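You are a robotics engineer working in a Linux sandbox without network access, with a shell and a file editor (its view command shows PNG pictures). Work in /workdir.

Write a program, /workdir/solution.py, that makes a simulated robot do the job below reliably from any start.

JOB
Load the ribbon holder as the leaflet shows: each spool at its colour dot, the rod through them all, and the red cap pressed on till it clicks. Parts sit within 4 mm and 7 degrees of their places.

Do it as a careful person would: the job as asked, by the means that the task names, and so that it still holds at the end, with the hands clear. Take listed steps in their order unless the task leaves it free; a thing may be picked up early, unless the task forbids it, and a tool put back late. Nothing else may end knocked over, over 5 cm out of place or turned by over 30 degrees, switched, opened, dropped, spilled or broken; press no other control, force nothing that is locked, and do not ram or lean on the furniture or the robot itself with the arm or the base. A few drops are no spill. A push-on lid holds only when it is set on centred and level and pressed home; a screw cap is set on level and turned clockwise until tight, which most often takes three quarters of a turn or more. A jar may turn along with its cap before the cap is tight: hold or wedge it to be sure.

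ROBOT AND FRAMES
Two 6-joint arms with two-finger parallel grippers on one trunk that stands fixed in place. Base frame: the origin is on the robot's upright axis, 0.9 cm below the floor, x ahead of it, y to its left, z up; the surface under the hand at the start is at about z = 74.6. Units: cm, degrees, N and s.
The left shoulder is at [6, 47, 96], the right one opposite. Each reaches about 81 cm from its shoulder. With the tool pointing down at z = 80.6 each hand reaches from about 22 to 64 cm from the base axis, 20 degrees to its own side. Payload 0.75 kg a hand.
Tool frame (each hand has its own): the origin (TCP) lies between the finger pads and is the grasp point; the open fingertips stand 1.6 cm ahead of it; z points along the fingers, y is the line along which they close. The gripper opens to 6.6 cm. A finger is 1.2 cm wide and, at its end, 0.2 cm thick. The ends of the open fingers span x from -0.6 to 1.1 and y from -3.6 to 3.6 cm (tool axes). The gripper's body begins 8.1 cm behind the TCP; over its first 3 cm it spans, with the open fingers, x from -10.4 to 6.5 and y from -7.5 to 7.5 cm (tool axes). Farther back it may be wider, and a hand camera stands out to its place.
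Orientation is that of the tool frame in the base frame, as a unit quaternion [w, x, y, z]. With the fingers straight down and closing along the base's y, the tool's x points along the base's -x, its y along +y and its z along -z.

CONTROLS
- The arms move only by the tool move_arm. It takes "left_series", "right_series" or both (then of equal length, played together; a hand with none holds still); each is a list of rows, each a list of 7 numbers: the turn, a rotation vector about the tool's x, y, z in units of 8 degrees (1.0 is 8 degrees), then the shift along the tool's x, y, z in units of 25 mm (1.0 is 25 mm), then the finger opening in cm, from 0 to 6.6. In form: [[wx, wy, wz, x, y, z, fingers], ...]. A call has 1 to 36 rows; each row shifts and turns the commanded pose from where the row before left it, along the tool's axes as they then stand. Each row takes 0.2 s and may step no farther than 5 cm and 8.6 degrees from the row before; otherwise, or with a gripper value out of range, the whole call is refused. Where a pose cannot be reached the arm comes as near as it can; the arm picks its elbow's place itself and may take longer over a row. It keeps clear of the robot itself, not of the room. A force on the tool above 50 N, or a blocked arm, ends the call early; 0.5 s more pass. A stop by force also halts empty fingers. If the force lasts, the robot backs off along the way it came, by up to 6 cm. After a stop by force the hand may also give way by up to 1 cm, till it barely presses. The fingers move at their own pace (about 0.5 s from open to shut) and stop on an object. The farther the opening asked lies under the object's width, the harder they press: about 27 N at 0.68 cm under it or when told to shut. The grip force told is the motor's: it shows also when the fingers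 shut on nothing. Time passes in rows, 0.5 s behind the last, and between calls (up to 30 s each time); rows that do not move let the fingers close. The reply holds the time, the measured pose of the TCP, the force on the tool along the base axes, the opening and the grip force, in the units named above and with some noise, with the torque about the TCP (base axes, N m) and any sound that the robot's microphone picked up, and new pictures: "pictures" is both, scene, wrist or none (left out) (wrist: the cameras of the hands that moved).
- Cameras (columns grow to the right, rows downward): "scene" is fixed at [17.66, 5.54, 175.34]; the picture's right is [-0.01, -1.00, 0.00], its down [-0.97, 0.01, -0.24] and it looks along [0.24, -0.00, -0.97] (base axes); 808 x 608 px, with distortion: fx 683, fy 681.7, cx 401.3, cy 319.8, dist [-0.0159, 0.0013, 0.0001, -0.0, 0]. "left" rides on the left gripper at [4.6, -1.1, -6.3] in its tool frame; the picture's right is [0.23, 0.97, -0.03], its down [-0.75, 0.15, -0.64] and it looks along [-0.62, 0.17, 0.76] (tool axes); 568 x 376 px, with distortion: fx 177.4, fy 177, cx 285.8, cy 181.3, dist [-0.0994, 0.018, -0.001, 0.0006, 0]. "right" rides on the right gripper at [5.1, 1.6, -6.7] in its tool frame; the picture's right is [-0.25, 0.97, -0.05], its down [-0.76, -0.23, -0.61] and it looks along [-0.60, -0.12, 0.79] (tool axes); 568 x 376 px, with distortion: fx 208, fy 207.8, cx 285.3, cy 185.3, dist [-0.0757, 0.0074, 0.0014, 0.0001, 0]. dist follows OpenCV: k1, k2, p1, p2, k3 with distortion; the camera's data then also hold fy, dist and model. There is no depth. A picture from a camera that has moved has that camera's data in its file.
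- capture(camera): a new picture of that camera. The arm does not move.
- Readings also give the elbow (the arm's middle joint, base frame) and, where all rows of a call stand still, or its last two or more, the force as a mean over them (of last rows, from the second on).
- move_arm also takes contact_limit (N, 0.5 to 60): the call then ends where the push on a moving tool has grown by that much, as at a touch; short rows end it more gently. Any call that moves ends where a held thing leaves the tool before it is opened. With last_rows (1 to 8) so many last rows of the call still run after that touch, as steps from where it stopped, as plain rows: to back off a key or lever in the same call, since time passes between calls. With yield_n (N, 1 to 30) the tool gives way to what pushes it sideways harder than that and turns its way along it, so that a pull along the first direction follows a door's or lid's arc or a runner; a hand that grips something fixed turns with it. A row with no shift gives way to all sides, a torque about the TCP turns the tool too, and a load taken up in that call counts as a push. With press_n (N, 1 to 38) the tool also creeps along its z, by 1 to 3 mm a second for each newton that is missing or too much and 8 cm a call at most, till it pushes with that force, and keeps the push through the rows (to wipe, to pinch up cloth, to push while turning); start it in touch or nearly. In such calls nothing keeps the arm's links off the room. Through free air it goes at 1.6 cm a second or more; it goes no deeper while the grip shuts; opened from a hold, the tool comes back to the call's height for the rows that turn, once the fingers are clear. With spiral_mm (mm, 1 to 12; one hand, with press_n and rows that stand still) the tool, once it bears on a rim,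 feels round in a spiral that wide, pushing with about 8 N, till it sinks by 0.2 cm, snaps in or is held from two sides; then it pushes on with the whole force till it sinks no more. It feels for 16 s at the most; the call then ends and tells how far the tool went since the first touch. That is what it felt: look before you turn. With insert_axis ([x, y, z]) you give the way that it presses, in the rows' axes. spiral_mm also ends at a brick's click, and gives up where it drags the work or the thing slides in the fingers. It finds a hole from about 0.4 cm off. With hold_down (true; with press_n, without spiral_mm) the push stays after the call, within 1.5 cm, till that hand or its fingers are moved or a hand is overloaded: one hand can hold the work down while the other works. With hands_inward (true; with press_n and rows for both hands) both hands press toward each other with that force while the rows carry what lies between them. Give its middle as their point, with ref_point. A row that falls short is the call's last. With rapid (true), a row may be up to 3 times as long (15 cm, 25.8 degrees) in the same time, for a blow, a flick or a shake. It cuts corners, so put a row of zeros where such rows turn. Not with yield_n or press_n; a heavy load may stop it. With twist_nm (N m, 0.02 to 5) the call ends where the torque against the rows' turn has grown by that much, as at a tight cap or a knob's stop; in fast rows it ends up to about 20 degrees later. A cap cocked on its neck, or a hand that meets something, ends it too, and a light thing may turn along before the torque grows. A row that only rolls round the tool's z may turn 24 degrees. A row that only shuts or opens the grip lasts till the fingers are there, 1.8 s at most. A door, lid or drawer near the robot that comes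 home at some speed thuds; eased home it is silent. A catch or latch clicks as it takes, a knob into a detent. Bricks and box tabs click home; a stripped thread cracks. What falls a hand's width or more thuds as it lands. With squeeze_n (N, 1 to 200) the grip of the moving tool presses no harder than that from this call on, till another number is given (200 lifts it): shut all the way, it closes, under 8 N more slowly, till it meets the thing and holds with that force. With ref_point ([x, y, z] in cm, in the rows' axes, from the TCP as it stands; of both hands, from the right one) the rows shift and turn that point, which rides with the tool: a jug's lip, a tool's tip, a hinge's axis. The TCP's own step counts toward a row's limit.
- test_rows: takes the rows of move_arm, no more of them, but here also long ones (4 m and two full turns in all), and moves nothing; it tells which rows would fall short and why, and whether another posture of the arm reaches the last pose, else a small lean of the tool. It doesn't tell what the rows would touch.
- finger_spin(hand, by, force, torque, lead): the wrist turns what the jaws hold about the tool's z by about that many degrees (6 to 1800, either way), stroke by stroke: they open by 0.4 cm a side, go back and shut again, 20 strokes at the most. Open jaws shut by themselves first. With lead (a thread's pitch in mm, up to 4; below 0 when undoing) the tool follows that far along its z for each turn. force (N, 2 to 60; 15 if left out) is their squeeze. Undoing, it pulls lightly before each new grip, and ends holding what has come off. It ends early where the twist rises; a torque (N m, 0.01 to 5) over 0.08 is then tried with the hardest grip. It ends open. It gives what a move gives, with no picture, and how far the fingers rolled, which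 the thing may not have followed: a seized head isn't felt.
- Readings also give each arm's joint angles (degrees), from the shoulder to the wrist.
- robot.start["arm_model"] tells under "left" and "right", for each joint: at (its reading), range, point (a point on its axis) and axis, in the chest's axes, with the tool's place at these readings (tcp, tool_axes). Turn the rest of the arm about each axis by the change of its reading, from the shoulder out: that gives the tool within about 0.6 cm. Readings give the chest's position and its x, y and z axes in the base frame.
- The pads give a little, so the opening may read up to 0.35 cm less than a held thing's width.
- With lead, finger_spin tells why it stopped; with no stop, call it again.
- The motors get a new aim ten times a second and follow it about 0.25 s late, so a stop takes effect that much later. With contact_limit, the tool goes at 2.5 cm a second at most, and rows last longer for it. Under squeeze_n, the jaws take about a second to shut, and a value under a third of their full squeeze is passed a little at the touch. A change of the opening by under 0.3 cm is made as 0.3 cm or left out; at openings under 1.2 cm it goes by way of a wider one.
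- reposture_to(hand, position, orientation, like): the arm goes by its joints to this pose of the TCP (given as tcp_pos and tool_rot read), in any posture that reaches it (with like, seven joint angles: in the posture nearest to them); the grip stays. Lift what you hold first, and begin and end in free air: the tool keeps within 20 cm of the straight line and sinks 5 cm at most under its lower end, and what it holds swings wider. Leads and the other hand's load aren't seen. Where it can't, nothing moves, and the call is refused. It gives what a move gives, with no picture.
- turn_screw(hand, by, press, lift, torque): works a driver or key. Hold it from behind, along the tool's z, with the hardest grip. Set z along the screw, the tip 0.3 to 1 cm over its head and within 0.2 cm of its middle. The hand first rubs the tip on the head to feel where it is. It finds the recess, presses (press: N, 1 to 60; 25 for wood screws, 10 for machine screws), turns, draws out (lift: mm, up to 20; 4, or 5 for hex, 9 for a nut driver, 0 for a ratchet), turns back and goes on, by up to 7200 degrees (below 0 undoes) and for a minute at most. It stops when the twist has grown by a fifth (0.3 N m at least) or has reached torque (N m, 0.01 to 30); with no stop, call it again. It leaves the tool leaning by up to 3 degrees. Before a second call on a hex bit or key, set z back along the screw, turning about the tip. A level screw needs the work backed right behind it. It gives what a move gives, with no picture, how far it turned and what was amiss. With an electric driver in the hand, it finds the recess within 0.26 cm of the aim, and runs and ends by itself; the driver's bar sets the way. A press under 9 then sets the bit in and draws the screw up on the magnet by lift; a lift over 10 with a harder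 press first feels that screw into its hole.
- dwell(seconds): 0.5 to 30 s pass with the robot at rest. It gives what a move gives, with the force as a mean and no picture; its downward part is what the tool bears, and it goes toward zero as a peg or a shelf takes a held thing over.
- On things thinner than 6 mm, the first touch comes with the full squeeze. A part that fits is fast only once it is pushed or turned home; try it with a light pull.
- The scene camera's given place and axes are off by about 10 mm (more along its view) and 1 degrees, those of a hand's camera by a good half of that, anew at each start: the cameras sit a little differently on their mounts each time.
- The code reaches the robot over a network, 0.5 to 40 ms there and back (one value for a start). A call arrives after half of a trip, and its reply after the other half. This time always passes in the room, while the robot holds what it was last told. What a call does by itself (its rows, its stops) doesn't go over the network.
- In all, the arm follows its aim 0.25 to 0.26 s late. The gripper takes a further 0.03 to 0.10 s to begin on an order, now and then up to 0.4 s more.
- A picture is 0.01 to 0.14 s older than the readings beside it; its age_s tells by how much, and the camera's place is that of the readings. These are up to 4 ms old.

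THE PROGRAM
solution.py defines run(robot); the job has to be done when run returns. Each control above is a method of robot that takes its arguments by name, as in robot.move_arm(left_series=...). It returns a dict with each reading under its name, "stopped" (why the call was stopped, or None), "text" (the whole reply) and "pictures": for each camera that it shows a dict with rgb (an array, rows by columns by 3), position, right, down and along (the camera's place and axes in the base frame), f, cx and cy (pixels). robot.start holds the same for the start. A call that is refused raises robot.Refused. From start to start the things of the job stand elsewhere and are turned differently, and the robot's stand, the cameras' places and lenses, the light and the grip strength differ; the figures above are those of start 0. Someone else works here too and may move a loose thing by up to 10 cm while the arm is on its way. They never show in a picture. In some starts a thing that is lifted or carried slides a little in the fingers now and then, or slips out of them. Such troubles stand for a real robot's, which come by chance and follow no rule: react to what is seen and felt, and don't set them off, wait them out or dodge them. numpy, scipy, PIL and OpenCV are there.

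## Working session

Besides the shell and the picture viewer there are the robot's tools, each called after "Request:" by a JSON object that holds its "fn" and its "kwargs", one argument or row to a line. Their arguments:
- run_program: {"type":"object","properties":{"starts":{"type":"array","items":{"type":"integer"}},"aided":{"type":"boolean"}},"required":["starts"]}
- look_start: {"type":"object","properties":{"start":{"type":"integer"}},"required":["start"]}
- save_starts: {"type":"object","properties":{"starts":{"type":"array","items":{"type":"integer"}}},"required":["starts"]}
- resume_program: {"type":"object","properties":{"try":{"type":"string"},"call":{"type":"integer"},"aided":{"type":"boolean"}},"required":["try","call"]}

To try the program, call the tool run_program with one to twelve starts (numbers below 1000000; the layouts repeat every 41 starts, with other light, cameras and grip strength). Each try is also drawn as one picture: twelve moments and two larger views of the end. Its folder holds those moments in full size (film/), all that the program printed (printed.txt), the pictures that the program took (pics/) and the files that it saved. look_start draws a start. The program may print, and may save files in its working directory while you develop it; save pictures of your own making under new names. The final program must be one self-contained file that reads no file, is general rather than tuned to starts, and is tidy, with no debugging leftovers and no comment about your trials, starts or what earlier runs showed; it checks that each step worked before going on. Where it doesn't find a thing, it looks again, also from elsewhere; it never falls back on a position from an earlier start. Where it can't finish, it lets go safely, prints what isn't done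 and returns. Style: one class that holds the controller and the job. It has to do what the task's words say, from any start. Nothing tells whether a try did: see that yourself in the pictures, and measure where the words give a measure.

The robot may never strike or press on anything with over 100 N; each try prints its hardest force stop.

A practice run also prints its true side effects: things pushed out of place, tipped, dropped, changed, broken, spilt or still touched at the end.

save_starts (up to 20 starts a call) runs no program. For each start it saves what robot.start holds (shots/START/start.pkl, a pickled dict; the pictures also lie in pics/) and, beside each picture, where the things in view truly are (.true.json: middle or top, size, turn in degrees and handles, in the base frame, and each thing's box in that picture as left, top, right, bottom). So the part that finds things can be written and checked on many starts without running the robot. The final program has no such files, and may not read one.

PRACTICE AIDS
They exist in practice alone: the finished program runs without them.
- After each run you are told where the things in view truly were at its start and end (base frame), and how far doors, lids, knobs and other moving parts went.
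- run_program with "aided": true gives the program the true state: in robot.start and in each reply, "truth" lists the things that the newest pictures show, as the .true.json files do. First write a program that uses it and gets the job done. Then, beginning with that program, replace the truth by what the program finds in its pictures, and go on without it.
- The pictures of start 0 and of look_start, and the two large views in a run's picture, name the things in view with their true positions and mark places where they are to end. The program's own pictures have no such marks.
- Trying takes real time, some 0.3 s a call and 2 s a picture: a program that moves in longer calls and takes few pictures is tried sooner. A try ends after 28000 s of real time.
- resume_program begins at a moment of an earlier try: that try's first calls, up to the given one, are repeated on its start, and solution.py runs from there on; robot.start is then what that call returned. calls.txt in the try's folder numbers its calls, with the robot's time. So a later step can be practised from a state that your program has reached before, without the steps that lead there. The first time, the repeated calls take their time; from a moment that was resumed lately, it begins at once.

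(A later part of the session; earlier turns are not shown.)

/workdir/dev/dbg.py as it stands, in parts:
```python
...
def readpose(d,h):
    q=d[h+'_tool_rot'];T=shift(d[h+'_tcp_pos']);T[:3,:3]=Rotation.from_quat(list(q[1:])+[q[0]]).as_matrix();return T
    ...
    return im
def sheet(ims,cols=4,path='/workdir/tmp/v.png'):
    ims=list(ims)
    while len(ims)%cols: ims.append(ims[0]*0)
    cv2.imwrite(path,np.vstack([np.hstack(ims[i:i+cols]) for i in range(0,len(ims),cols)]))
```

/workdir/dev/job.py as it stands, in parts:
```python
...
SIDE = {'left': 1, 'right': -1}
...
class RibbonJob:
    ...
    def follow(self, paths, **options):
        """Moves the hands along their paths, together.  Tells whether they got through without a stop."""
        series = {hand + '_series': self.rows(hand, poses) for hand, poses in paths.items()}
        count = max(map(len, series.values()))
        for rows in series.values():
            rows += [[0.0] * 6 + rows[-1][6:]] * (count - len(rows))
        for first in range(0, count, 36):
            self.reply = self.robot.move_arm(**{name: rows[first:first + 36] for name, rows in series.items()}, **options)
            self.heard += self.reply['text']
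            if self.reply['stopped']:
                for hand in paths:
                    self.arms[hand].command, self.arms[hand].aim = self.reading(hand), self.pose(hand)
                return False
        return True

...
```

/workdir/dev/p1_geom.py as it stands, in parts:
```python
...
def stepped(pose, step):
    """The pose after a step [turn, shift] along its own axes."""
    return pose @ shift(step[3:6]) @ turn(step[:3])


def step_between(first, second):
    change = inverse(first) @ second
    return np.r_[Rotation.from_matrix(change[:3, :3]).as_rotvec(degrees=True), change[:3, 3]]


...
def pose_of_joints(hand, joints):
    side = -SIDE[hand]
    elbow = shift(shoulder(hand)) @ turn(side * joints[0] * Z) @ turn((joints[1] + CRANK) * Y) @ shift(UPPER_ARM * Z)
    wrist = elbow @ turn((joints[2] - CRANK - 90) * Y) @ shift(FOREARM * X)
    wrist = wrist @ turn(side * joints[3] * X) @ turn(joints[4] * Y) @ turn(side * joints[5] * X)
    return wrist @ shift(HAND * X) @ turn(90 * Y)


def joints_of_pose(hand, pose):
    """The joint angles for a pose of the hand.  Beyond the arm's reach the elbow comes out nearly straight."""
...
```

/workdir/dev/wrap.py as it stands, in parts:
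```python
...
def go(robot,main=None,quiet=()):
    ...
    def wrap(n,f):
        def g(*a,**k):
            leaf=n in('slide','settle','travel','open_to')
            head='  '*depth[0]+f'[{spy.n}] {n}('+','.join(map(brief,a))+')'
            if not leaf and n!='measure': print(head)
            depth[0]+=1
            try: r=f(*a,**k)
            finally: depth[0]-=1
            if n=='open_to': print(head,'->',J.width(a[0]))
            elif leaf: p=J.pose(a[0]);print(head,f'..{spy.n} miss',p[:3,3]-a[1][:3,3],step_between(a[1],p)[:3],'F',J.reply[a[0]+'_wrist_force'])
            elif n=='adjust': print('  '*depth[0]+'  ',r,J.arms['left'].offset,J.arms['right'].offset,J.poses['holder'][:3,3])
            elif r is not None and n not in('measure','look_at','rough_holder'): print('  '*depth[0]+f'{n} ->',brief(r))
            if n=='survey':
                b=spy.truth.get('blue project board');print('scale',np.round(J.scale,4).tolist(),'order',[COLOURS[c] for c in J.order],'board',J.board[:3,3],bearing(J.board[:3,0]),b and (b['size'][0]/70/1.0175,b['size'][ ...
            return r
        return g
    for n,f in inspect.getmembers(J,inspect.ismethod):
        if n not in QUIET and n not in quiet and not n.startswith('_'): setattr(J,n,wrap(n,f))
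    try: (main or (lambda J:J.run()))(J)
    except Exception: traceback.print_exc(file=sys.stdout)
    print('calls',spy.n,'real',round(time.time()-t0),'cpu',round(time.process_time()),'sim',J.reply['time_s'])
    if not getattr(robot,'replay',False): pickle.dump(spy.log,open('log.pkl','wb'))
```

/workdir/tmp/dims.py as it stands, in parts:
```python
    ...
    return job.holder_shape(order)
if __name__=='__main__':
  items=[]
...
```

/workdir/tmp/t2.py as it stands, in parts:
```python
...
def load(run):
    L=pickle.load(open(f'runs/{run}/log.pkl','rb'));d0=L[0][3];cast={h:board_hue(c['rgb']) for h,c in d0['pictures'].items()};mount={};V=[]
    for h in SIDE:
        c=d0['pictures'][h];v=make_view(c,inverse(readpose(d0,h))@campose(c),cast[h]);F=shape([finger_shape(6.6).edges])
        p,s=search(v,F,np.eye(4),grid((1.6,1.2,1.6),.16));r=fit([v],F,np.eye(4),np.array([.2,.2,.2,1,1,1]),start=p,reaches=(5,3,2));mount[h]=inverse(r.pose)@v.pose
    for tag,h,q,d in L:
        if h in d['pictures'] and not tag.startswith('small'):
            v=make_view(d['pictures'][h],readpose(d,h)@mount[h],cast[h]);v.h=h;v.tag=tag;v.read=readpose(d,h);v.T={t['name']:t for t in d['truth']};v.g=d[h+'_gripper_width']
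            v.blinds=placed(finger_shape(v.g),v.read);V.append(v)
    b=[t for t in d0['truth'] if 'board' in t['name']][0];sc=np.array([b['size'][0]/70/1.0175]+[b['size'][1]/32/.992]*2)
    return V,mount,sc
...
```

Request:
{"fn": "run_program", "kwargs": {
  "starts": [13,0],
  "aided": true
}}

```text
start 13: the program ran to its end; ended at 383 s after 167 calls; force stops 0; side effects: none; picture: runs/006_start13/film.png
truly, at the start (base frame, cm): ribbon holder middle [46.8, -1.4, 83.4], turned -84.0 degrees; red ribbon spool middle [41.8, -26.3, 81.5], turned 17.0 degrees; black ribbon spool middle [52.1, 26.4, 81.5], turned 141.0 degrees; green ribbon spool middle [55.7, 7.4, 81.5], turned 151.0 degrees; yellow ribbon spool middle [51.4, -30.9, 81.5], turned 74.0 degrees; blue ribbon spool middle [58.1, -8.5, 81.5], turned 30.0 degrees; ribbon rod middle [34.6, 16.7, 82.5], turned -179.0 degrees; rod end cap middle [34.7, -7.9, 82.1], turned 1.0 degrees; blue project board middle [45.0, 0.4, 81.2], turned -89.0 degrees; leaflet middle [72.1, 2.6, 93.2], turned -87.0 degrees
truly, at the end (base frame, cm): ribbon holder middle [46.8, -1.6, 83.4], turned -84.0 degrees; red ribbon spool middle [46.3, 3.2, 84.3], turned -174.0 degrees; black ribbon spool middle [46.5, 0.7, 84.4], turned -174.0 degrees; green ribbon spool middle [46.8, -1.7, 84.3], turned 6.0 degrees; yellow ribbon spool middle [56.0, -26.8, 81.5], turned 73.0 degrees; blue ribbon spool middle [47.3, -6.4, 84.4], turned -174.0 degrees; ribbon rod middle [34.6, 16.7, 82.5], turned -179.0 degrees; rod end cap middle [34.7, -7.9, 82.1], turned 1.0 degrees
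7]
    [144] take(right,2,5.07)
      [144] open_to(right,3.87,0.40) -> 4.99
    take -> True
  pick_spool -> right
  [145] place_spool(right,2)
    [145] travel(right,[48.11 -7.54 90.28]) ..147 miss [-0.13  0.1   0.11] [-0.17  0.65  0.  ] F [1.9, -0.5, 2.6]
    [147] held_spool(right,2,1)
      fit 70 c148 blue spool 60 0.86 at [47.82 -6.43 90.1 ] ax -84.5/-0.1 d [-0.   -0.3   0.43 -0.04 -0.1   0.12] err [ 0.72 -0.43 -0.1 ] true yaw -174.0 tilt 90
      fit 71 c148 holder 79 0.81 at [47.63 -1.86 80.56] ax -84.2/-0.3 d [-0.07  0.34 -0.04  0.03 -0.05  0.08] err [ 0.83 -0.46  0.08] true yaw -84.0 tilt 0
    [148] settle(right,[48.16 -7.66 89.46],[0. 0. 1.],0.05) ..151 miss [0.07 0.02 0.11] [-0.18  0.14 -0.16] F [1.3, -0.3, 3.0]
    [151] slide(right,[48.17 -7.65 87.06],0.50) ..152 miss [-0.03  0.04  0.02] [0.16 0.05 0.03] F [2.5, 0.0, 3.2]
    [152] settle(right,[48.18 -7.64 86.06],[0. 0. 1.],0.05) ..155 miss [ 0.11 -0.03  0.05] [-0.62 -0.14 -0.  ] F [0.8, 0.3, 3.0]
    [155] held_spool(right,2,1)
      fit 72 c156 blue spool 39 1.00 at [48.21 -6.65 85.92] ax -84.9/-0.7 d [ 0.   -0.44 -0.42 -0.01  0.   -0.01] err [ 0.71 -0.45 -0.08] true yaw -174.0 tilt 90
      fit 73 c156 holder 91 0.87 at [47.61 -1.94 80.54] ax -84.5/-0.5 d [ 0.02  0.21 -0.22  0.07 -0.03 -0.02] err [ 0.81 -0.44  0.05] true yaw -84.0 tilt 0
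    [156] settle(right,[48.14 -7.75 86.02],[0. 0. 1.],0.04,4) ..160 miss [ 0.12 -0.08  0.17] [-0.25  0.26 -0.07] F [1.2, -0.5, 2.4]
    [160] held_spool(right,2,1)
      fit 74 c161 blue spool 39 0.97 at [48.17 -6.81 86.  ] ax -84.6/-0.8 d [ 0.   -0.01 -0.05 -0.   -0.01 -0.  ] err [ 0.67 -0.51 -0.1 ] true yaw -174.0 tilt 90
      fit 75 c161 holder 89 0.83 at [47.56 -2.12 80.53] ax -84.2/-0.5 d [-0.05 -0.02  0.25  0.18 -0.07 -0.01] err [ 0.76 -0.52  0.04] true yaw -84.0 tilt 0
    [161] slide(right,[48.12 -7.92 84.51],0.25) ..162 miss [0.1  0.01 0.07] [-0.21  0.06  0.1 ] F [0.2, 0.0, 5.1]
    [162] held_spool(right,2,1)
      fit 76 c163 blue spool 32 1.00 at [48.14 -6.92 84.43] ax -84.1/0.1 d [ 0.    0.56  0.45  0.04  0.04 -0.02] err [ 0.74 -0.52  0.03] true yaw -173.0 tilt 90
      fit 77 c163 holder 104 0.93 at [47.56 -2.11 80.49] ax -84.2/-0.5 d [ 0.07  0.01 -0.02 -0.01  0.   -0.04] err [ 0.76 -0.51  0.  ] true yaw -84.0 tilt 0
    [163] release(right,6.60)
      [163] open_to(right,6.60,0.40) -> 6.59
    [164] slide(right,[48.12 -7.92 89.51]) ..165 miss [-0.29 -0.2  -0.45] [ 0.99 -0.64 -0.36] F [-0.2, 1.1, -5.3]
calls 167 real 332 cpu 24 sim 383.4

start 0: the program ran to its end; ended at 407 s after 159 calls; force stops 0; side effects: none; picture: runs/006_start0/film.png
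truly, at the start (base frame, cm): ribbon holder middle [44.4, -7.3, 78.1], turned 96.0 degrees; red ribbon spool middle [48.5, 13.0, 76.2], turned -33.0 degrees; green ribbon spool middle [51.3, 31.9, 76.2], turned -140.0 degrees; blue ribbon spool middle [49.4, -28.1, 76.2], turned -121.0 degrees; yellow ribbon spool middle [60.9, -23.0, 76.2], turned -37.0 degrees; black ribbon spool middle [35.4, -29.8, 76.2], turned 111.0 degrees; ribbon rod middle [36.1, 15.0, 77.2], turned 4.0 degrees; rod end cap middle [37.3, -9.5, 76.8], turned 4.0 degrees; blue project board middle [47.0, -0.8, 75.9], turned -86.0 degrees
truly, at the end (base frame, cm): ribbon holder middle [45.0, -3.2, 78.1], turned 139.0 degrees; red ribbon spool middle [48.5, 13.0, 76.2], turned -33.0 degrees; green ribbon spool middle [51.3, 31.9, 76.2], turned -140.0 degrees; blue ribbon spool middle [49.4, -28.1, 76.2], turned -121.0 degrees; yellow ribbon spool middle [60.9, -23.0, 76.2], turned -37.0 degrees; black ribbon spool middle [35.4, -29.8, 76.2], turned 111.0 degrees; ribbon rod middle [36.1, 15.0, 77.2], turned 4.0 degrees; rod end cap middle [37.3, -9.5, 76.8], turned 4.0 degrees; blue project board middle [47.0, -0.8, 75.9], turned -86.0 degrees; leaflet middle [76.0, -1.2, 87.9], turned -84.0 degrees
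der)
      [139] look_at(right,[45.43 -3.08 75.03],20)
        [141] travel(right,[47.17 -7.63 87.41]) ..142 miss [-0.07 -0.13  0.08] [ 0.08  0.16 -0.1 ] F [-8.9, -6.7, 0.6]
        fit 46 c143 holder 206 0.77 at [45.3  -3.29 75.1 ] ax -41.3/-0.1 d [-0.14 -0.47 -0.65  0.04 -0.25  0.07] err [ 0.5  -0.09 -0.14] true yaw 138.0 tilt 0
    [143] move_holder(left,[0.09 0.   2.39],[45.42 -3.22 75.02])
      [144] open_to(left,6) -> 5.97
      [145] travel(left,[45.36 -3.36 84.49]) ..147 miss [-0.03 -0.15  0.45] [-0.16  0.83 -0.39] F [1.1, -1.6, 2.9]
        fit 47 c148 holder 206 0.76 at [45.39 -3.21 75.02] ax -41.4/-0.1 d [ 0.19 -0.01 -0.02  0.01  0.12 -0.08] err [ 0.59 -0.01 -0.22] true yaw 138.0 tilt 0
      [148] slide(left,[45.45 -3.28 78.91]) ..149 miss [-0.05  0.11  0.03] [ 0.29 -0.5   0.71] F [-4.0, 5.4, 3.3]
      [149] settle(left,[45.45 -3.28 77.91],[0. 0. 1.],0.12) ..152 miss [-0.    0.06  0.05] [ 0.06 -0.07 -0.18] F [-5.9, 8.0, 4.3]
      [152] slide(left,[45.45 -3.28 77.41],0.25) ..153 miss [ 0.05 -0.03 -0.02] [-0.01 -0.18 -0.09] F [-5.3, 8.7, 3.8]
      [153] take(left,holder,4.21)
        [153] open_to(left,3.01,0.40) -> 4.23
      take -> True
      [154] slide(left,[45.45 -3.28 80.41]) ..155 miss [-0.59  0.72 -1.75] [ 0.07 -2.61  0.25] F [3.1, -4.8, -9.4]
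      [155] travel(left,[45.49 -3.28 79.41]) ..156 miss [-0.26  0.19 -0.99] [-0.22 -1.04  0.42] F [0.0, 1.3, 1.1]
      [156] slide(left,[45.49 -3.28 77.31],0.40) ..157 miss [ 0.22 -0.02  0.29] [ 0.3   0.16 -0.01] F [-6.5, 11.1, 3.3]
      [157] release(left,6)
        [157] open_to(left,6,0.40) -> 5.97
      [158] slide(left,[45.49 -3.28 83.31]) ..159 miss [0.04 0.13 0.19] [ 0.16 -0.16 -0.41] F [0.4, -1.4, -5.6]
Traceback (most recent call last):
  File "/workdir/dev/wrap.py", line 55, in go
    try: (main or (lambda J:J.run()))(J)
         ~~~~~~~~~~~~~~~~~~~~~~~~~~~~^^^
  File "/workdir/dev/wrap.py", line 55, in <lambda>
    try: (main or (lambda J:J.run()))(J)
                            ~~~~~^^
  File "/workdir/dev/wrap.py", line 43, in g
    try: r=f(*a,**k)
           ~^^^^^^^^
  File "/workdir/dev/job.py", line 1017, in run
    self.set_holder()
    ~~~~~~~~~~~~~~~^^
  File "/workdir/dev/wrap.py", line 43, in g
    try: r=f(*a,**k)
           ~^^^^^^^^
  File "/workdir/dev/job.py", line 947, in set_holder
    raise RuntimeError('the holder could not be set where both hands reach it')
RuntimeError: the holder could not be set where both hands reach it
calls 159 real 333 cpu 21 sim 406.8
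```

View /workdir/runs/006_start13/film.png

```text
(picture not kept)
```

```bash
cd /workdir; grep -A1 'adjust' runs/006_start13/printed.txt | tail -2; grep -h '^scale' runs/006_start*/printed.txt; sed -n '/pick_spool(3)/,/place_spool/p' runs/006_start13/printed.txt | cut -c1-210; grep -E 'move_holder|fit.*holder' runs/006_start0/printed.txt | cut -c1-170 | tail -32 | awk 'NR>10'| head -12
```

```text
    [36] adjust(.)
       0.9771931774347768 [-0.28  0.1   0.16  1.73 -2.78 -3.79] [-1.09  0.11  0.08  1.04 -0.58 -2.  ] [47.47 -1.83 80.48]
scale [0.9574, 0.9574, 0.9574] order ['red', 'green', 'blue', 'yellow', 'black'] board [47.27 -1.08 75.02] -85.79464721679688 (0.9645489645489644, 0.9639616935483871, [47.0, -0.8, 75.9], -86.0, [74.6, 77.2])
scale [0.9609, 0.9772, 0.9772] order ['red', 'black', 'green', 'yellow', 'blue'] board [46.78 -0.2  80.48] -89.0608139038086 (0.97016497016497, 0.9860131048387097, [45.0, 0.4, 81.2], -89.0, [79.9, 82.5])
  [110] pick_spool(3)
    [111] travel(right,[ 51.06 -35.86  86.13]) ..112 miss [ 0.07 -0.05  0.02] [-0.22 -0.64  0.28] F [2.0, -0.1, 3.3]
      fit 59 c113 yellow spool 8 0.06 at [ 51.86 -31.52  81.13] ax 53.2/87.1 d [ 0.    1.11 -1.5   0.39 -0.02  0.27] err [-4.14 -4.72 -0.37] true yaw 73.0 tilt 0
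  [113] pick_spool(0)
    [113] travel(right,[ 44.58 -30.02  87.09]) ..114 miss [0.11 0.02 0.1 ] [-0.07  0.4   0.19] F [1.2, -0.7, 2.8]
      fit 60 c115 red spool 123 0.99 at [ 42.4  -26.88  81.45] ax -174.3/89.3 d [-0.    1.39 -0.14 -0.4   0.74  0.12] err [ 0.6  -0.58 -0.05] true yaw 17.0 tilt 0
    [115] slide(right,[ 43.87 -29.52  85.33]) ..116 miss [ 0.05  0.03 -0.09] [-0.08 -0.09 -0.15] F [1.1, 0.4, 3.2]
    [116] settle(right,[ 43.35 -28.6   84.26],[ 0.52 -0.92  1.07],0.15) ..117 miss [ 0.07 -0.01 -0.11] [ 0.02 -0.22  0.01] F [1.5, -0.2, 2.3]
    [117] slide(right,[ 42.49 -27.07  82.49],0.60) ..118 miss [-0.05  0.08  0.08] [-0.01  0.03 -0.26] F [1.3, -0.2, 4.2]
    [118] take(right,0,5.07)
      [118] open_to(right,3.87,0.40) -> 4.99
    take -> True
  pick_spool -> right
  [119] place_spool(right,0)
    fit 25 c36 holder 205 0.81 at [46.05 -7.94 74.71] ax 93.6/-0.2 d [-0.81  0.33 -0.71  0.21 -0.24 -0.39] err [-6.05 -2.94 -0.41] true yaw 94.0 tilt 0
    fit 26 c36 holder 246 0.94 at [43.86 -6.96 73.6 ] ax 95.4/1.0 d [ 0.18 -0.5  -0.05  0.03  0.   -0.03] err [-8.24 -1.96 -1.51] true yaw 94.0 tilt 0
    fit 27 c36 holder 242 0.95 at [46.08 -6.9  74.61] ax 97.6/-0.3 d [ 0.58  0.39 -0.37  0.11  0.12  0.29] err [-6.02 -1.9  -0.51] true yaw 94.0 tilt 0
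        fit 35 c47 holder 0 0.00 at [44.8  -7.38 75.02] ax 96.0/0.0 d [ 0.  0. -0.  0.  0.  0.] err [-7.3  -2.38 -0.23] true yaw 94.0 tilt 0
        fit 36 c47 holder 138 0.67 at [52.63 -5.04 75.04] ax -85.4/-0.4 d [-0.04  0.43  0.22 -0.13 -0.04  0.03] err [ 0.53 -0.04 -0.2 ] true yaw 94.0 tilt 0
    [47] move_holder(right,[-0.35  0.    2.65],[45.57 -5.22 75.02])
        fit 37 c50 holder 214 0.78 at [52.57 -5.01 74.99] ax -85.4/-0.3 d [ 0.02 -0.15 -0.05 -0.04 -0.06 -0.05] err [ 0.47 -0.01 -0.25] true yaw 94.0 tilt 0
        fit 38 c63 holder 208 0.78 at [45.56 -5.06 75.09] ax -41.3/-0.0 d [ 0.38  0.21 -0.24  0.11  0.18 -0.23] err [ 0.46 -0.06 -0.16] true yaw 138.0 tilt 0
    [63] move_holder(left,[0.09 0.   2.39],[45.42 -3.22 75.02])
        fit 39 c68 holder 211 0.77 at [45.65 -5.02 74.99] ax -41.1/-0.1 d [ 0.25  0.05  0.16  0.04  0.1  -0.1 ] err [ 0.55 -0.02 -0.26] true yaw 138.0 tilt 0
        fit 40 c83 holder 211 0.78 at [45.43 -3.41 75.1 ] ax -41.6/0.1 d [ 0.22 -0.01 -0.32 -0.   -0.17 -0.08] err [ 0.43 -0.11 -0.14] true yaw 138.0 tilt 0
    [83] move_holder(left,[0.09 0.   2.39],[45.42 -3.22 75.02])
```

```bash
cd /workdir && cat > tmp/md.py <<'E'
import sys,cv2,numpy as np
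# usage: md.py run cols ids...   (ids: number -> dbg/NNN.jpg, else pics/<id>.png)
d='runs/'+sys.argv[1];cols=int(sys.argv[2]);ims=[]
for n in sys.argv[3:]:
    im=cv2.imread(f'{d}/dbg/{int(n):03d}.jpg' if n.isdigit() else f'{d}/pics/{n}.png');im=cv2.resize(im,(568,376))
    if not n.isdigit(): cv2.putText(im,n,(5,15),0,.5,(0,255,255),1)
    ims.append(im)
while len(ims)%cols: ims.append(ims[0]*0)
cv2.imwrite('tmp/v.png',np.vstack([np.hstack(ims[i:i+cols]) for i in range(0,len(ims),cols)]))
E
rm -f tmp/v.png; ls runs/006_start13/pics | grep png | tail -8 | tr '\n' ' '; python tmp/md.py 006_start13 3 45 46 49 54 55 65 74 75 $(ls runs/006_start13/pics | grep png | tail -3 | head -1 | sed 's/.png//')
cat > tmp/stiff.py <<'E'
import sys;sys.path.insert(0,'dev')
from dbg import *
def jac(h,q):
    p=pose_of_joints(h,q);J=[]
    for e in np.eye(6):
        s=step_between(p,pose_of_joints(h,q+.01*e))/.01;J.append(np.r_[p[:3,:3]@s[:3],p[:3,:3]@s[3:]/100*57.296])
    return np.array(J)
def data(run):
    L=pickle.load(open(f'runs/{run}/log.pkl','rb'));cmd={h:readpose(L[0][2],h) for h in SIDE};D={h:[] for h in SIDE}
    for n,k,d in L[1:]:
        if n!='move_arm': continue
        for h in SIDE:
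            for r in k.get(h+'_series',[]): cmd[h]=stepped(cmd[h],np.array(r[:6])*np.repeat([8,2.5],3))
            if h+'_series' in k:
                q=joints_of_pose(h,readpose(d,h));D[h].append(np.r_[q,joints_of_pose(h,cmd[h])-q,jac(h,q)@np.r_[d[h+'_wrist_torque'],d[h+'_wrist_force']]])
    return {h:np.array(v) for h,v in D.items()}
if __name__=='__main__':
  for run in sys.argv[1:]:
    for h,D in data(run).items():
        out=[]
        for j in range(6):
            A=np.c_[D[:,6+j],np.ones(len(D))];c=np.linalg.lstsq(A,-D[:,12+j],rcond=None)[0];out.append(f'k={c[0]:.2f} b={c[1]:.2f} sd={np.std(A@c+D[:,12+j]):.2f} lag[{np.percentile(D[:,6+j],10):.2f},{np.percentile(D[:,6+j],90):.2f}] tau[{np.percentile(-D[:,12+j],10):.2f},{np.percentile(-D[:,12+j],90):.2f}]')
        print(run,h);print('\n'.join(out))
E
OMP_NUM_THREADS=1 python tmp/stiff.py 006_start13 006_start0
```

```text
168_right.png 171_right.png 174_right.png 181_right.png 190_right.png 196_right.png 198_right.png 201_right.png Traceback (most recent call last):
  File "/workdir/tmp/stiff.py", line 19, in <module>
    for h,D in data(run).items():
               ~~~~^^^^^
  File "/workdir/tmp/stiff.py", line 9, in data
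    L=pickle.load(open(f'runs/{run}/log.pkl','rb'));cmd={h:readpose(L[0][2],h) for h in SIDE};D={h:[] for h in SIDE}
                  ~~~~^^^^^^^^^^^^^^^^^^^^^^^^^^^^
FileNotFoundError: [Errno 2] No such file or directory: 'runs/006_start13/log.pkl'
```

View /workdir/tmp/v.png

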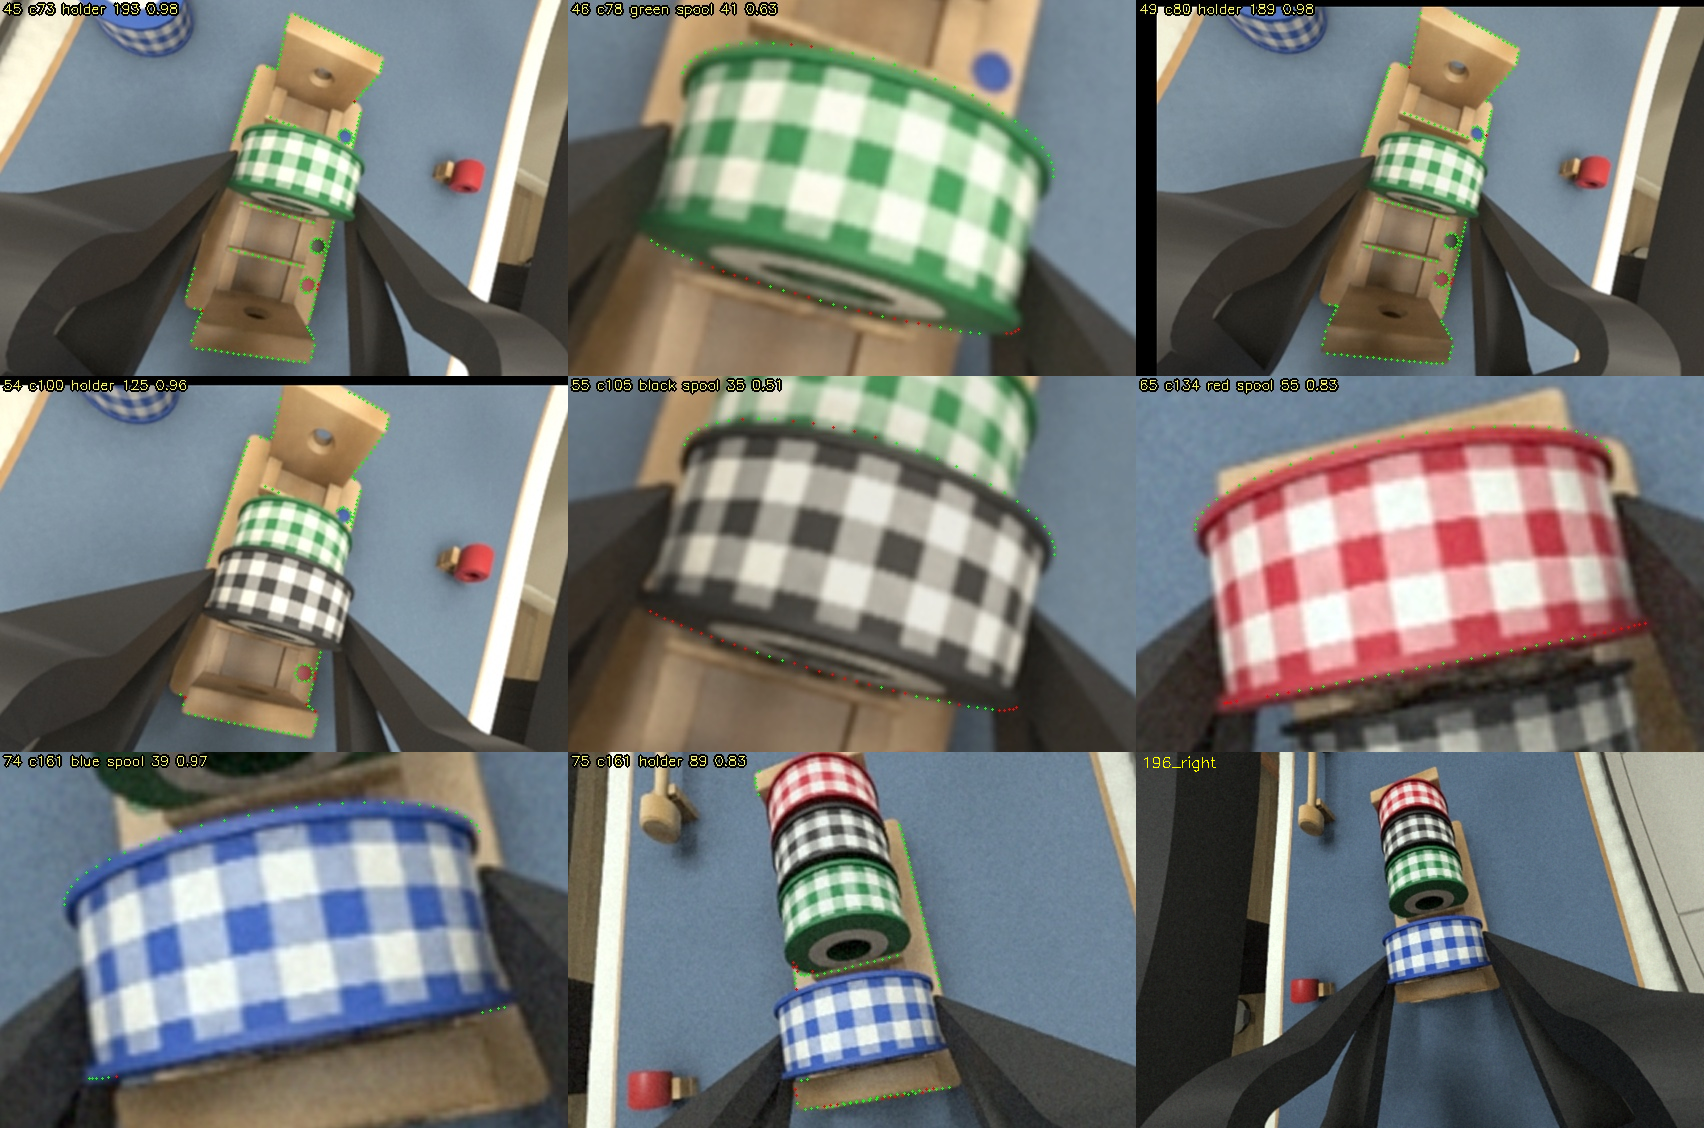

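```bash
cd /workdir && sed -i "s/if not getattr(robot,'replay',False): pickle/if type(robot).__name__!='Replay': pickle/" dev/wrap.py && cat > tmp/t.py <<'E'
import sys;sys.path.insert(0,'tmp')
from stiff import *
for run in('004_start13','004_start22','004_start27'):
    L=pickle.load(open(f'runs/{run}/log.pkl','rb'))
    for h in SIDE:
        D=[]
        for tag,hh,qc,d in L:
            if hh==h:
                q=joints_of_pose(h,readpose(d,h));D.append(np.r_[q,qc-q,-jac(h,q)@np.r_[d[h+'_wrist_torque'],d[h+'_wrist_force']]])
        D=np.array(D);o=''
        for j in range(6):
            A=np.c_[D[:,12+j],np.ones(len(D))];c=np.linalg.lstsq(A,D[:,6+j],rcond=None)[0];o+=f'| {c[0]:.2f} b{c[1]:.2f} sd{np.std(A@c-D[:,6+j]):.2f} t[{np.percentile(D[:,12+j],10):.2f},{np.percentile(D[:,12+j],90):.2f}]'
        print(run[-2:],h[0],o)
E
OMP_NUM_THREADS=1 python tmp/t.py; grep -E 'settle|slide' runs/006_start13/printed.txt | cut -c1-150 | head -24
```

```text
13 l | -0.01 b0.17 sd0.20 t[-0.39,1.23]| 0.48 b-0.50 sd0.55 t[-1.35,1.00]| 0.05 b0.19 sd0.80 t[-1.37,1.70]| 0.29 b-0.35 sd0.23 t[-0.32,0.32]| 0.13 b-0.32 sd0.46 t[-0.98,1.56]| 1.99 b0.06 sd0.31 t[-0.10,0.06]
13 r | -0.01 b0.12 sd0.19 t[-0.68,1.11]| 0.38 b-0.38 sd0.33 t[-1.49,0.80]| 0.05 b0.35 sd0.28 t[-2.11,1.55]| 0.31 b0.16 sd0.21 t[-0.24,0.40]| 0.10 b-0.19 sd0.22 t[-1.47,1.44]| 2.24 b-0.21 sd0.27 t[-0.07,0.08]
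22 l | -0.01 b0.13 sd0.14 t[-0.84,1.00]| 0.38 b-0.22 sd0.30 t[-1.91,0.83]| 0.06 b-0.05 sd0.25 t[-1.98,1.88]| 0.41 b0.31 sd0.23 t[-0.31,0.38]| 0.13 b-0.11 sd0.20 t[-1.32,1.59]| 1.38 b-0.12 sd0.27 t[-0.06,0.08]
22 r | -0.02 b-0.04 sd0.13 t[-0.63,1.05]| 0.33 b-0.39 sd0.35 t[-1.45,1.39]| 0.15 b0.35 sd0.20 t[-1.92,2.07]| 0.30 b-0.35 sd0.25 t[-0.45,0.30]| 0.06 b-0.31 sd0.19 t[-0.83,1.58]| 1.07 b0.16 sd0.33 t[-0.10,0.09]
27 l | 0.04 b0.15 sd0.20 t[-0.56,1.18]| 0.31 b-0.60 sd0.37 t[-1.86,1.06]| 0.06 b0.60 sd0.29 t[-1.87,2.09]| 0.38 b0.09 sd0.27 t[-0.36,0.36]| 0.07 b-0.32 sd0.25 t[-1.09,1.42]| 1.37 b-0.25 sd0.34 t[-0.09,0.12]
27 r | -0.02 b0.11 sd0.13 t[-0.64,1.08]| 0.31 b-0.52 sd0.40 t[-1.86,0.76]| 0.06 b0.42 sd0.48 t[-1.53,1.99]| 0.39 b-0.03 sd0.25 t[-0.32,0.34]| 0.10 b-0.45 sd0.30 t[-0.93,1.50]| 0.28 b-0.30 sd0.28 t[-0.05,0.09]
    [57] slide(left,[55.19 10.13 85.19]) ..58 miss [ 0.11 -0.06  0.09] [-0.33 -0.17 -0.56] F [-8.5, 5.5, 1.9]
    [58] settle(left,[55.55  9.14 84.12],[-0.36  0.98  1.07],0.15) ..60 miss [ 0.1  -0.02  0.08] [-0.03 -0.06 -0.03] F [-8.5, 6.0, 2.5]
    [60] slide(left,[56.15  7.5  82.33],0.60) ..61 miss [-0.05 -0.02  0.01] [-0.   -0.09 -0.04] F [-8.1, 7.3, 2.9]
    [65] settle(left,[47.28 -0.6  89.56],[0. 0. 1.],0.05) ..68 miss [-0.02  0.01  0.02] [0.18 0.16 0.02] F [1.0, 0.5, 3.3]
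    [68] slide(left,[47.28 -0.6  87.16],0.50) ..69 miss [-0.08 -0.06 -0.02] [-0.3  -0.09  0.36] F [1.3, -0.7, 3.5]
    [69] settle(left,[47.28 -0.6  86.16],[0. 0. 1.],0.05) ..72 miss [ 0.04 -0.01  0.04] [ 0.12 -0.07  0.05] F [1.6, -0.9, 3.4]
    [73] settle(left,[47.24 -0.53 86.15],[0. 0. 1.],0.04,4) ..77 miss [ 0.03 -0.    0.03] [ 0.11 -0.06  0.35] F [-0.1, 1.5, 2.0]
    [78] slide(left,[47.24 -0.55 84.66],0.25) ..79 miss [-0.03 -0.03  0.11] [-0.36 -0.22 -0.08] F [0.3, 1.5, 3.9]
    [81] slide(left,[47.24 -0.55 89.66]) ..82 miss [-0.21  0.15 -0.39] [-0.74 -1.03 -0.07] F [1.6, -0.7, -5.6]
    [85] slide(left,[49.96 24.1  85.31]) ..86 miss [-0.17 -0.17 -0.02] [ 0.19 -0.06  0.18] F [-0.3, -1.3, 2.7]
    [86] settle(left,[50.88 24.63 84.25],[-0.92 -0.53  1.06],0.15) ..88 miss [ 0.03 -0.08 -0.02] [0.21 0.14 0.57] F [-4.6, 4.9, 3.3]
    [88] slide(left,[52.41 25.51 82.48],0.60) ..89 miss [0.   0.04 0.01] [-0.11 -0.08 -0.3 ] F [-6.4, 4.7, 3.2]
    [92] settle(left,[47.07  1.59 89.47],[0. 0. 1.],0.05) ..95 miss [0.   0.   0.09] [0.05 0.01 0.04] F [1.3, 0.1, 2.7]
    [95] slide(left,[47.07  1.58 87.07],0.50) ..96 miss [-0.13 -0.04  0.04] [-0.05 -0.14  0.34] F [1.4, -0.5, 2.6]
    [96] settle(left,[47.07  1.58 86.07],[0. 0. 1.],0.05) ..99 miss [ 0.02  0.19 -0.1 ] [0.14 0.09 0.01] F [0.6, 0.0, 2.9]
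    [100] settle(left,[47.05  1.63 86.08],[0. 0. 1.],0.04,4) ..104 miss [-0.06 -0.02 -0.16] [-0.17  0.01 -0.03] F [-1.7, 1.0, 2.2]
    [105] slide(left,[47.05  1.62 84.59],0.25) ..106 miss [0.06 0.02 0.1 ] [0.07 0.03 0.24] F [1.1, 1.0, 3.4]
    [108] slide(left,[47.05  1.62 89.59]) ..109 miss [-0.17  0.09 -0.31] [-0.88 -0.65  0.17] F [0.6, 0.0, -4.3]
    [115] slide(right,[ 43.87 -29.52  85.33]) ..116 miss [ 0.05  0.03 -0.09] [-0.08 -0.09 -0.15] F [1.1, 0.4, 3.2]
    [116] settle(right,[ 43.35 -28.6   84.26],[ 0.52 -0.92  1.07],0.15) ..117 miss [ 0.07 -0.01 -0.11] [ 0.02 -0.22  0.01] F [1.5, -0.2, 2.3]
    [117] slide(right,[ 42.49 -27.07  82.49],0.60) ..118 miss [-0.05  0.08  0.08] [-0.01  0.03 -0.26] F [1.3, -0.2, 4.2]
    [121] settle(right,[47.24  1.93 89.4 ],[0. 0. 1.],0.05) ..124 miss [ 0.01 -0.08  0.06] [ 0.04 -0.04  0.07] F [-0.1, 0.1, 3.0]
    [124] slide(right,[47.25  1.92 87.  ],0.50) ..125 miss [ 0.05  0.01 -0.  ] [ 0.06 -0.08 -0.05] F [0.9, -0.7, 3.4]
    [125] settle(right,[47.25  1.92 86.  ],[0. 0. 1.],0.05) ..128 miss [-0.19 -0.02 -0.29] [ 0.18 -0.01  0.21] F [-3.3, -2.9, 2.3]
```

```bash
cd /workdir && ls && ls dev tmp runs && wc -l dev/*.py
```

```text
dev
pics
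runs
shots
solution.py
start0
tmp
dev:
__pycache__
build.sh
dbg.py
ex.py
job.py
kin.py
p1_geom.py
p2_shapes.py
p3_vision.py
p4_spot.py
p5_ctrl.py
p6_job.py
vis0.py
wrap.py

runs:
003_start22
004_start13
004_start22
004_start27
005_start13
005_start22
006_start0
006_start13

tmp:
D.pkl
ba.py
cal.py
cal2.py
cal3.py
dims.py
dims2.py
err.py
fing.py
hold.png
leaf.png
m0.png
m1.png
m2.png
m3.png
m4.png
md.py
mont.py
mp.py
stiff.py
t.py
t2.py
tab.py
v.png
v2.png
z.py
    34 dev/dbg.py
    31 dev/ex.py
  1026 dev/job.py
    36 dev/kin.py
   127 dev/p1_geom.py
   112 dev/p2_shapes.py
   188 dev/p3_vision.py
    84 dev/p4_spot.py
   353 dev/p5_ctrl.py
   162 dev/p6_job.py
    13 dev/vis0.py
    58 dev/wrap.py
  2224 total
```

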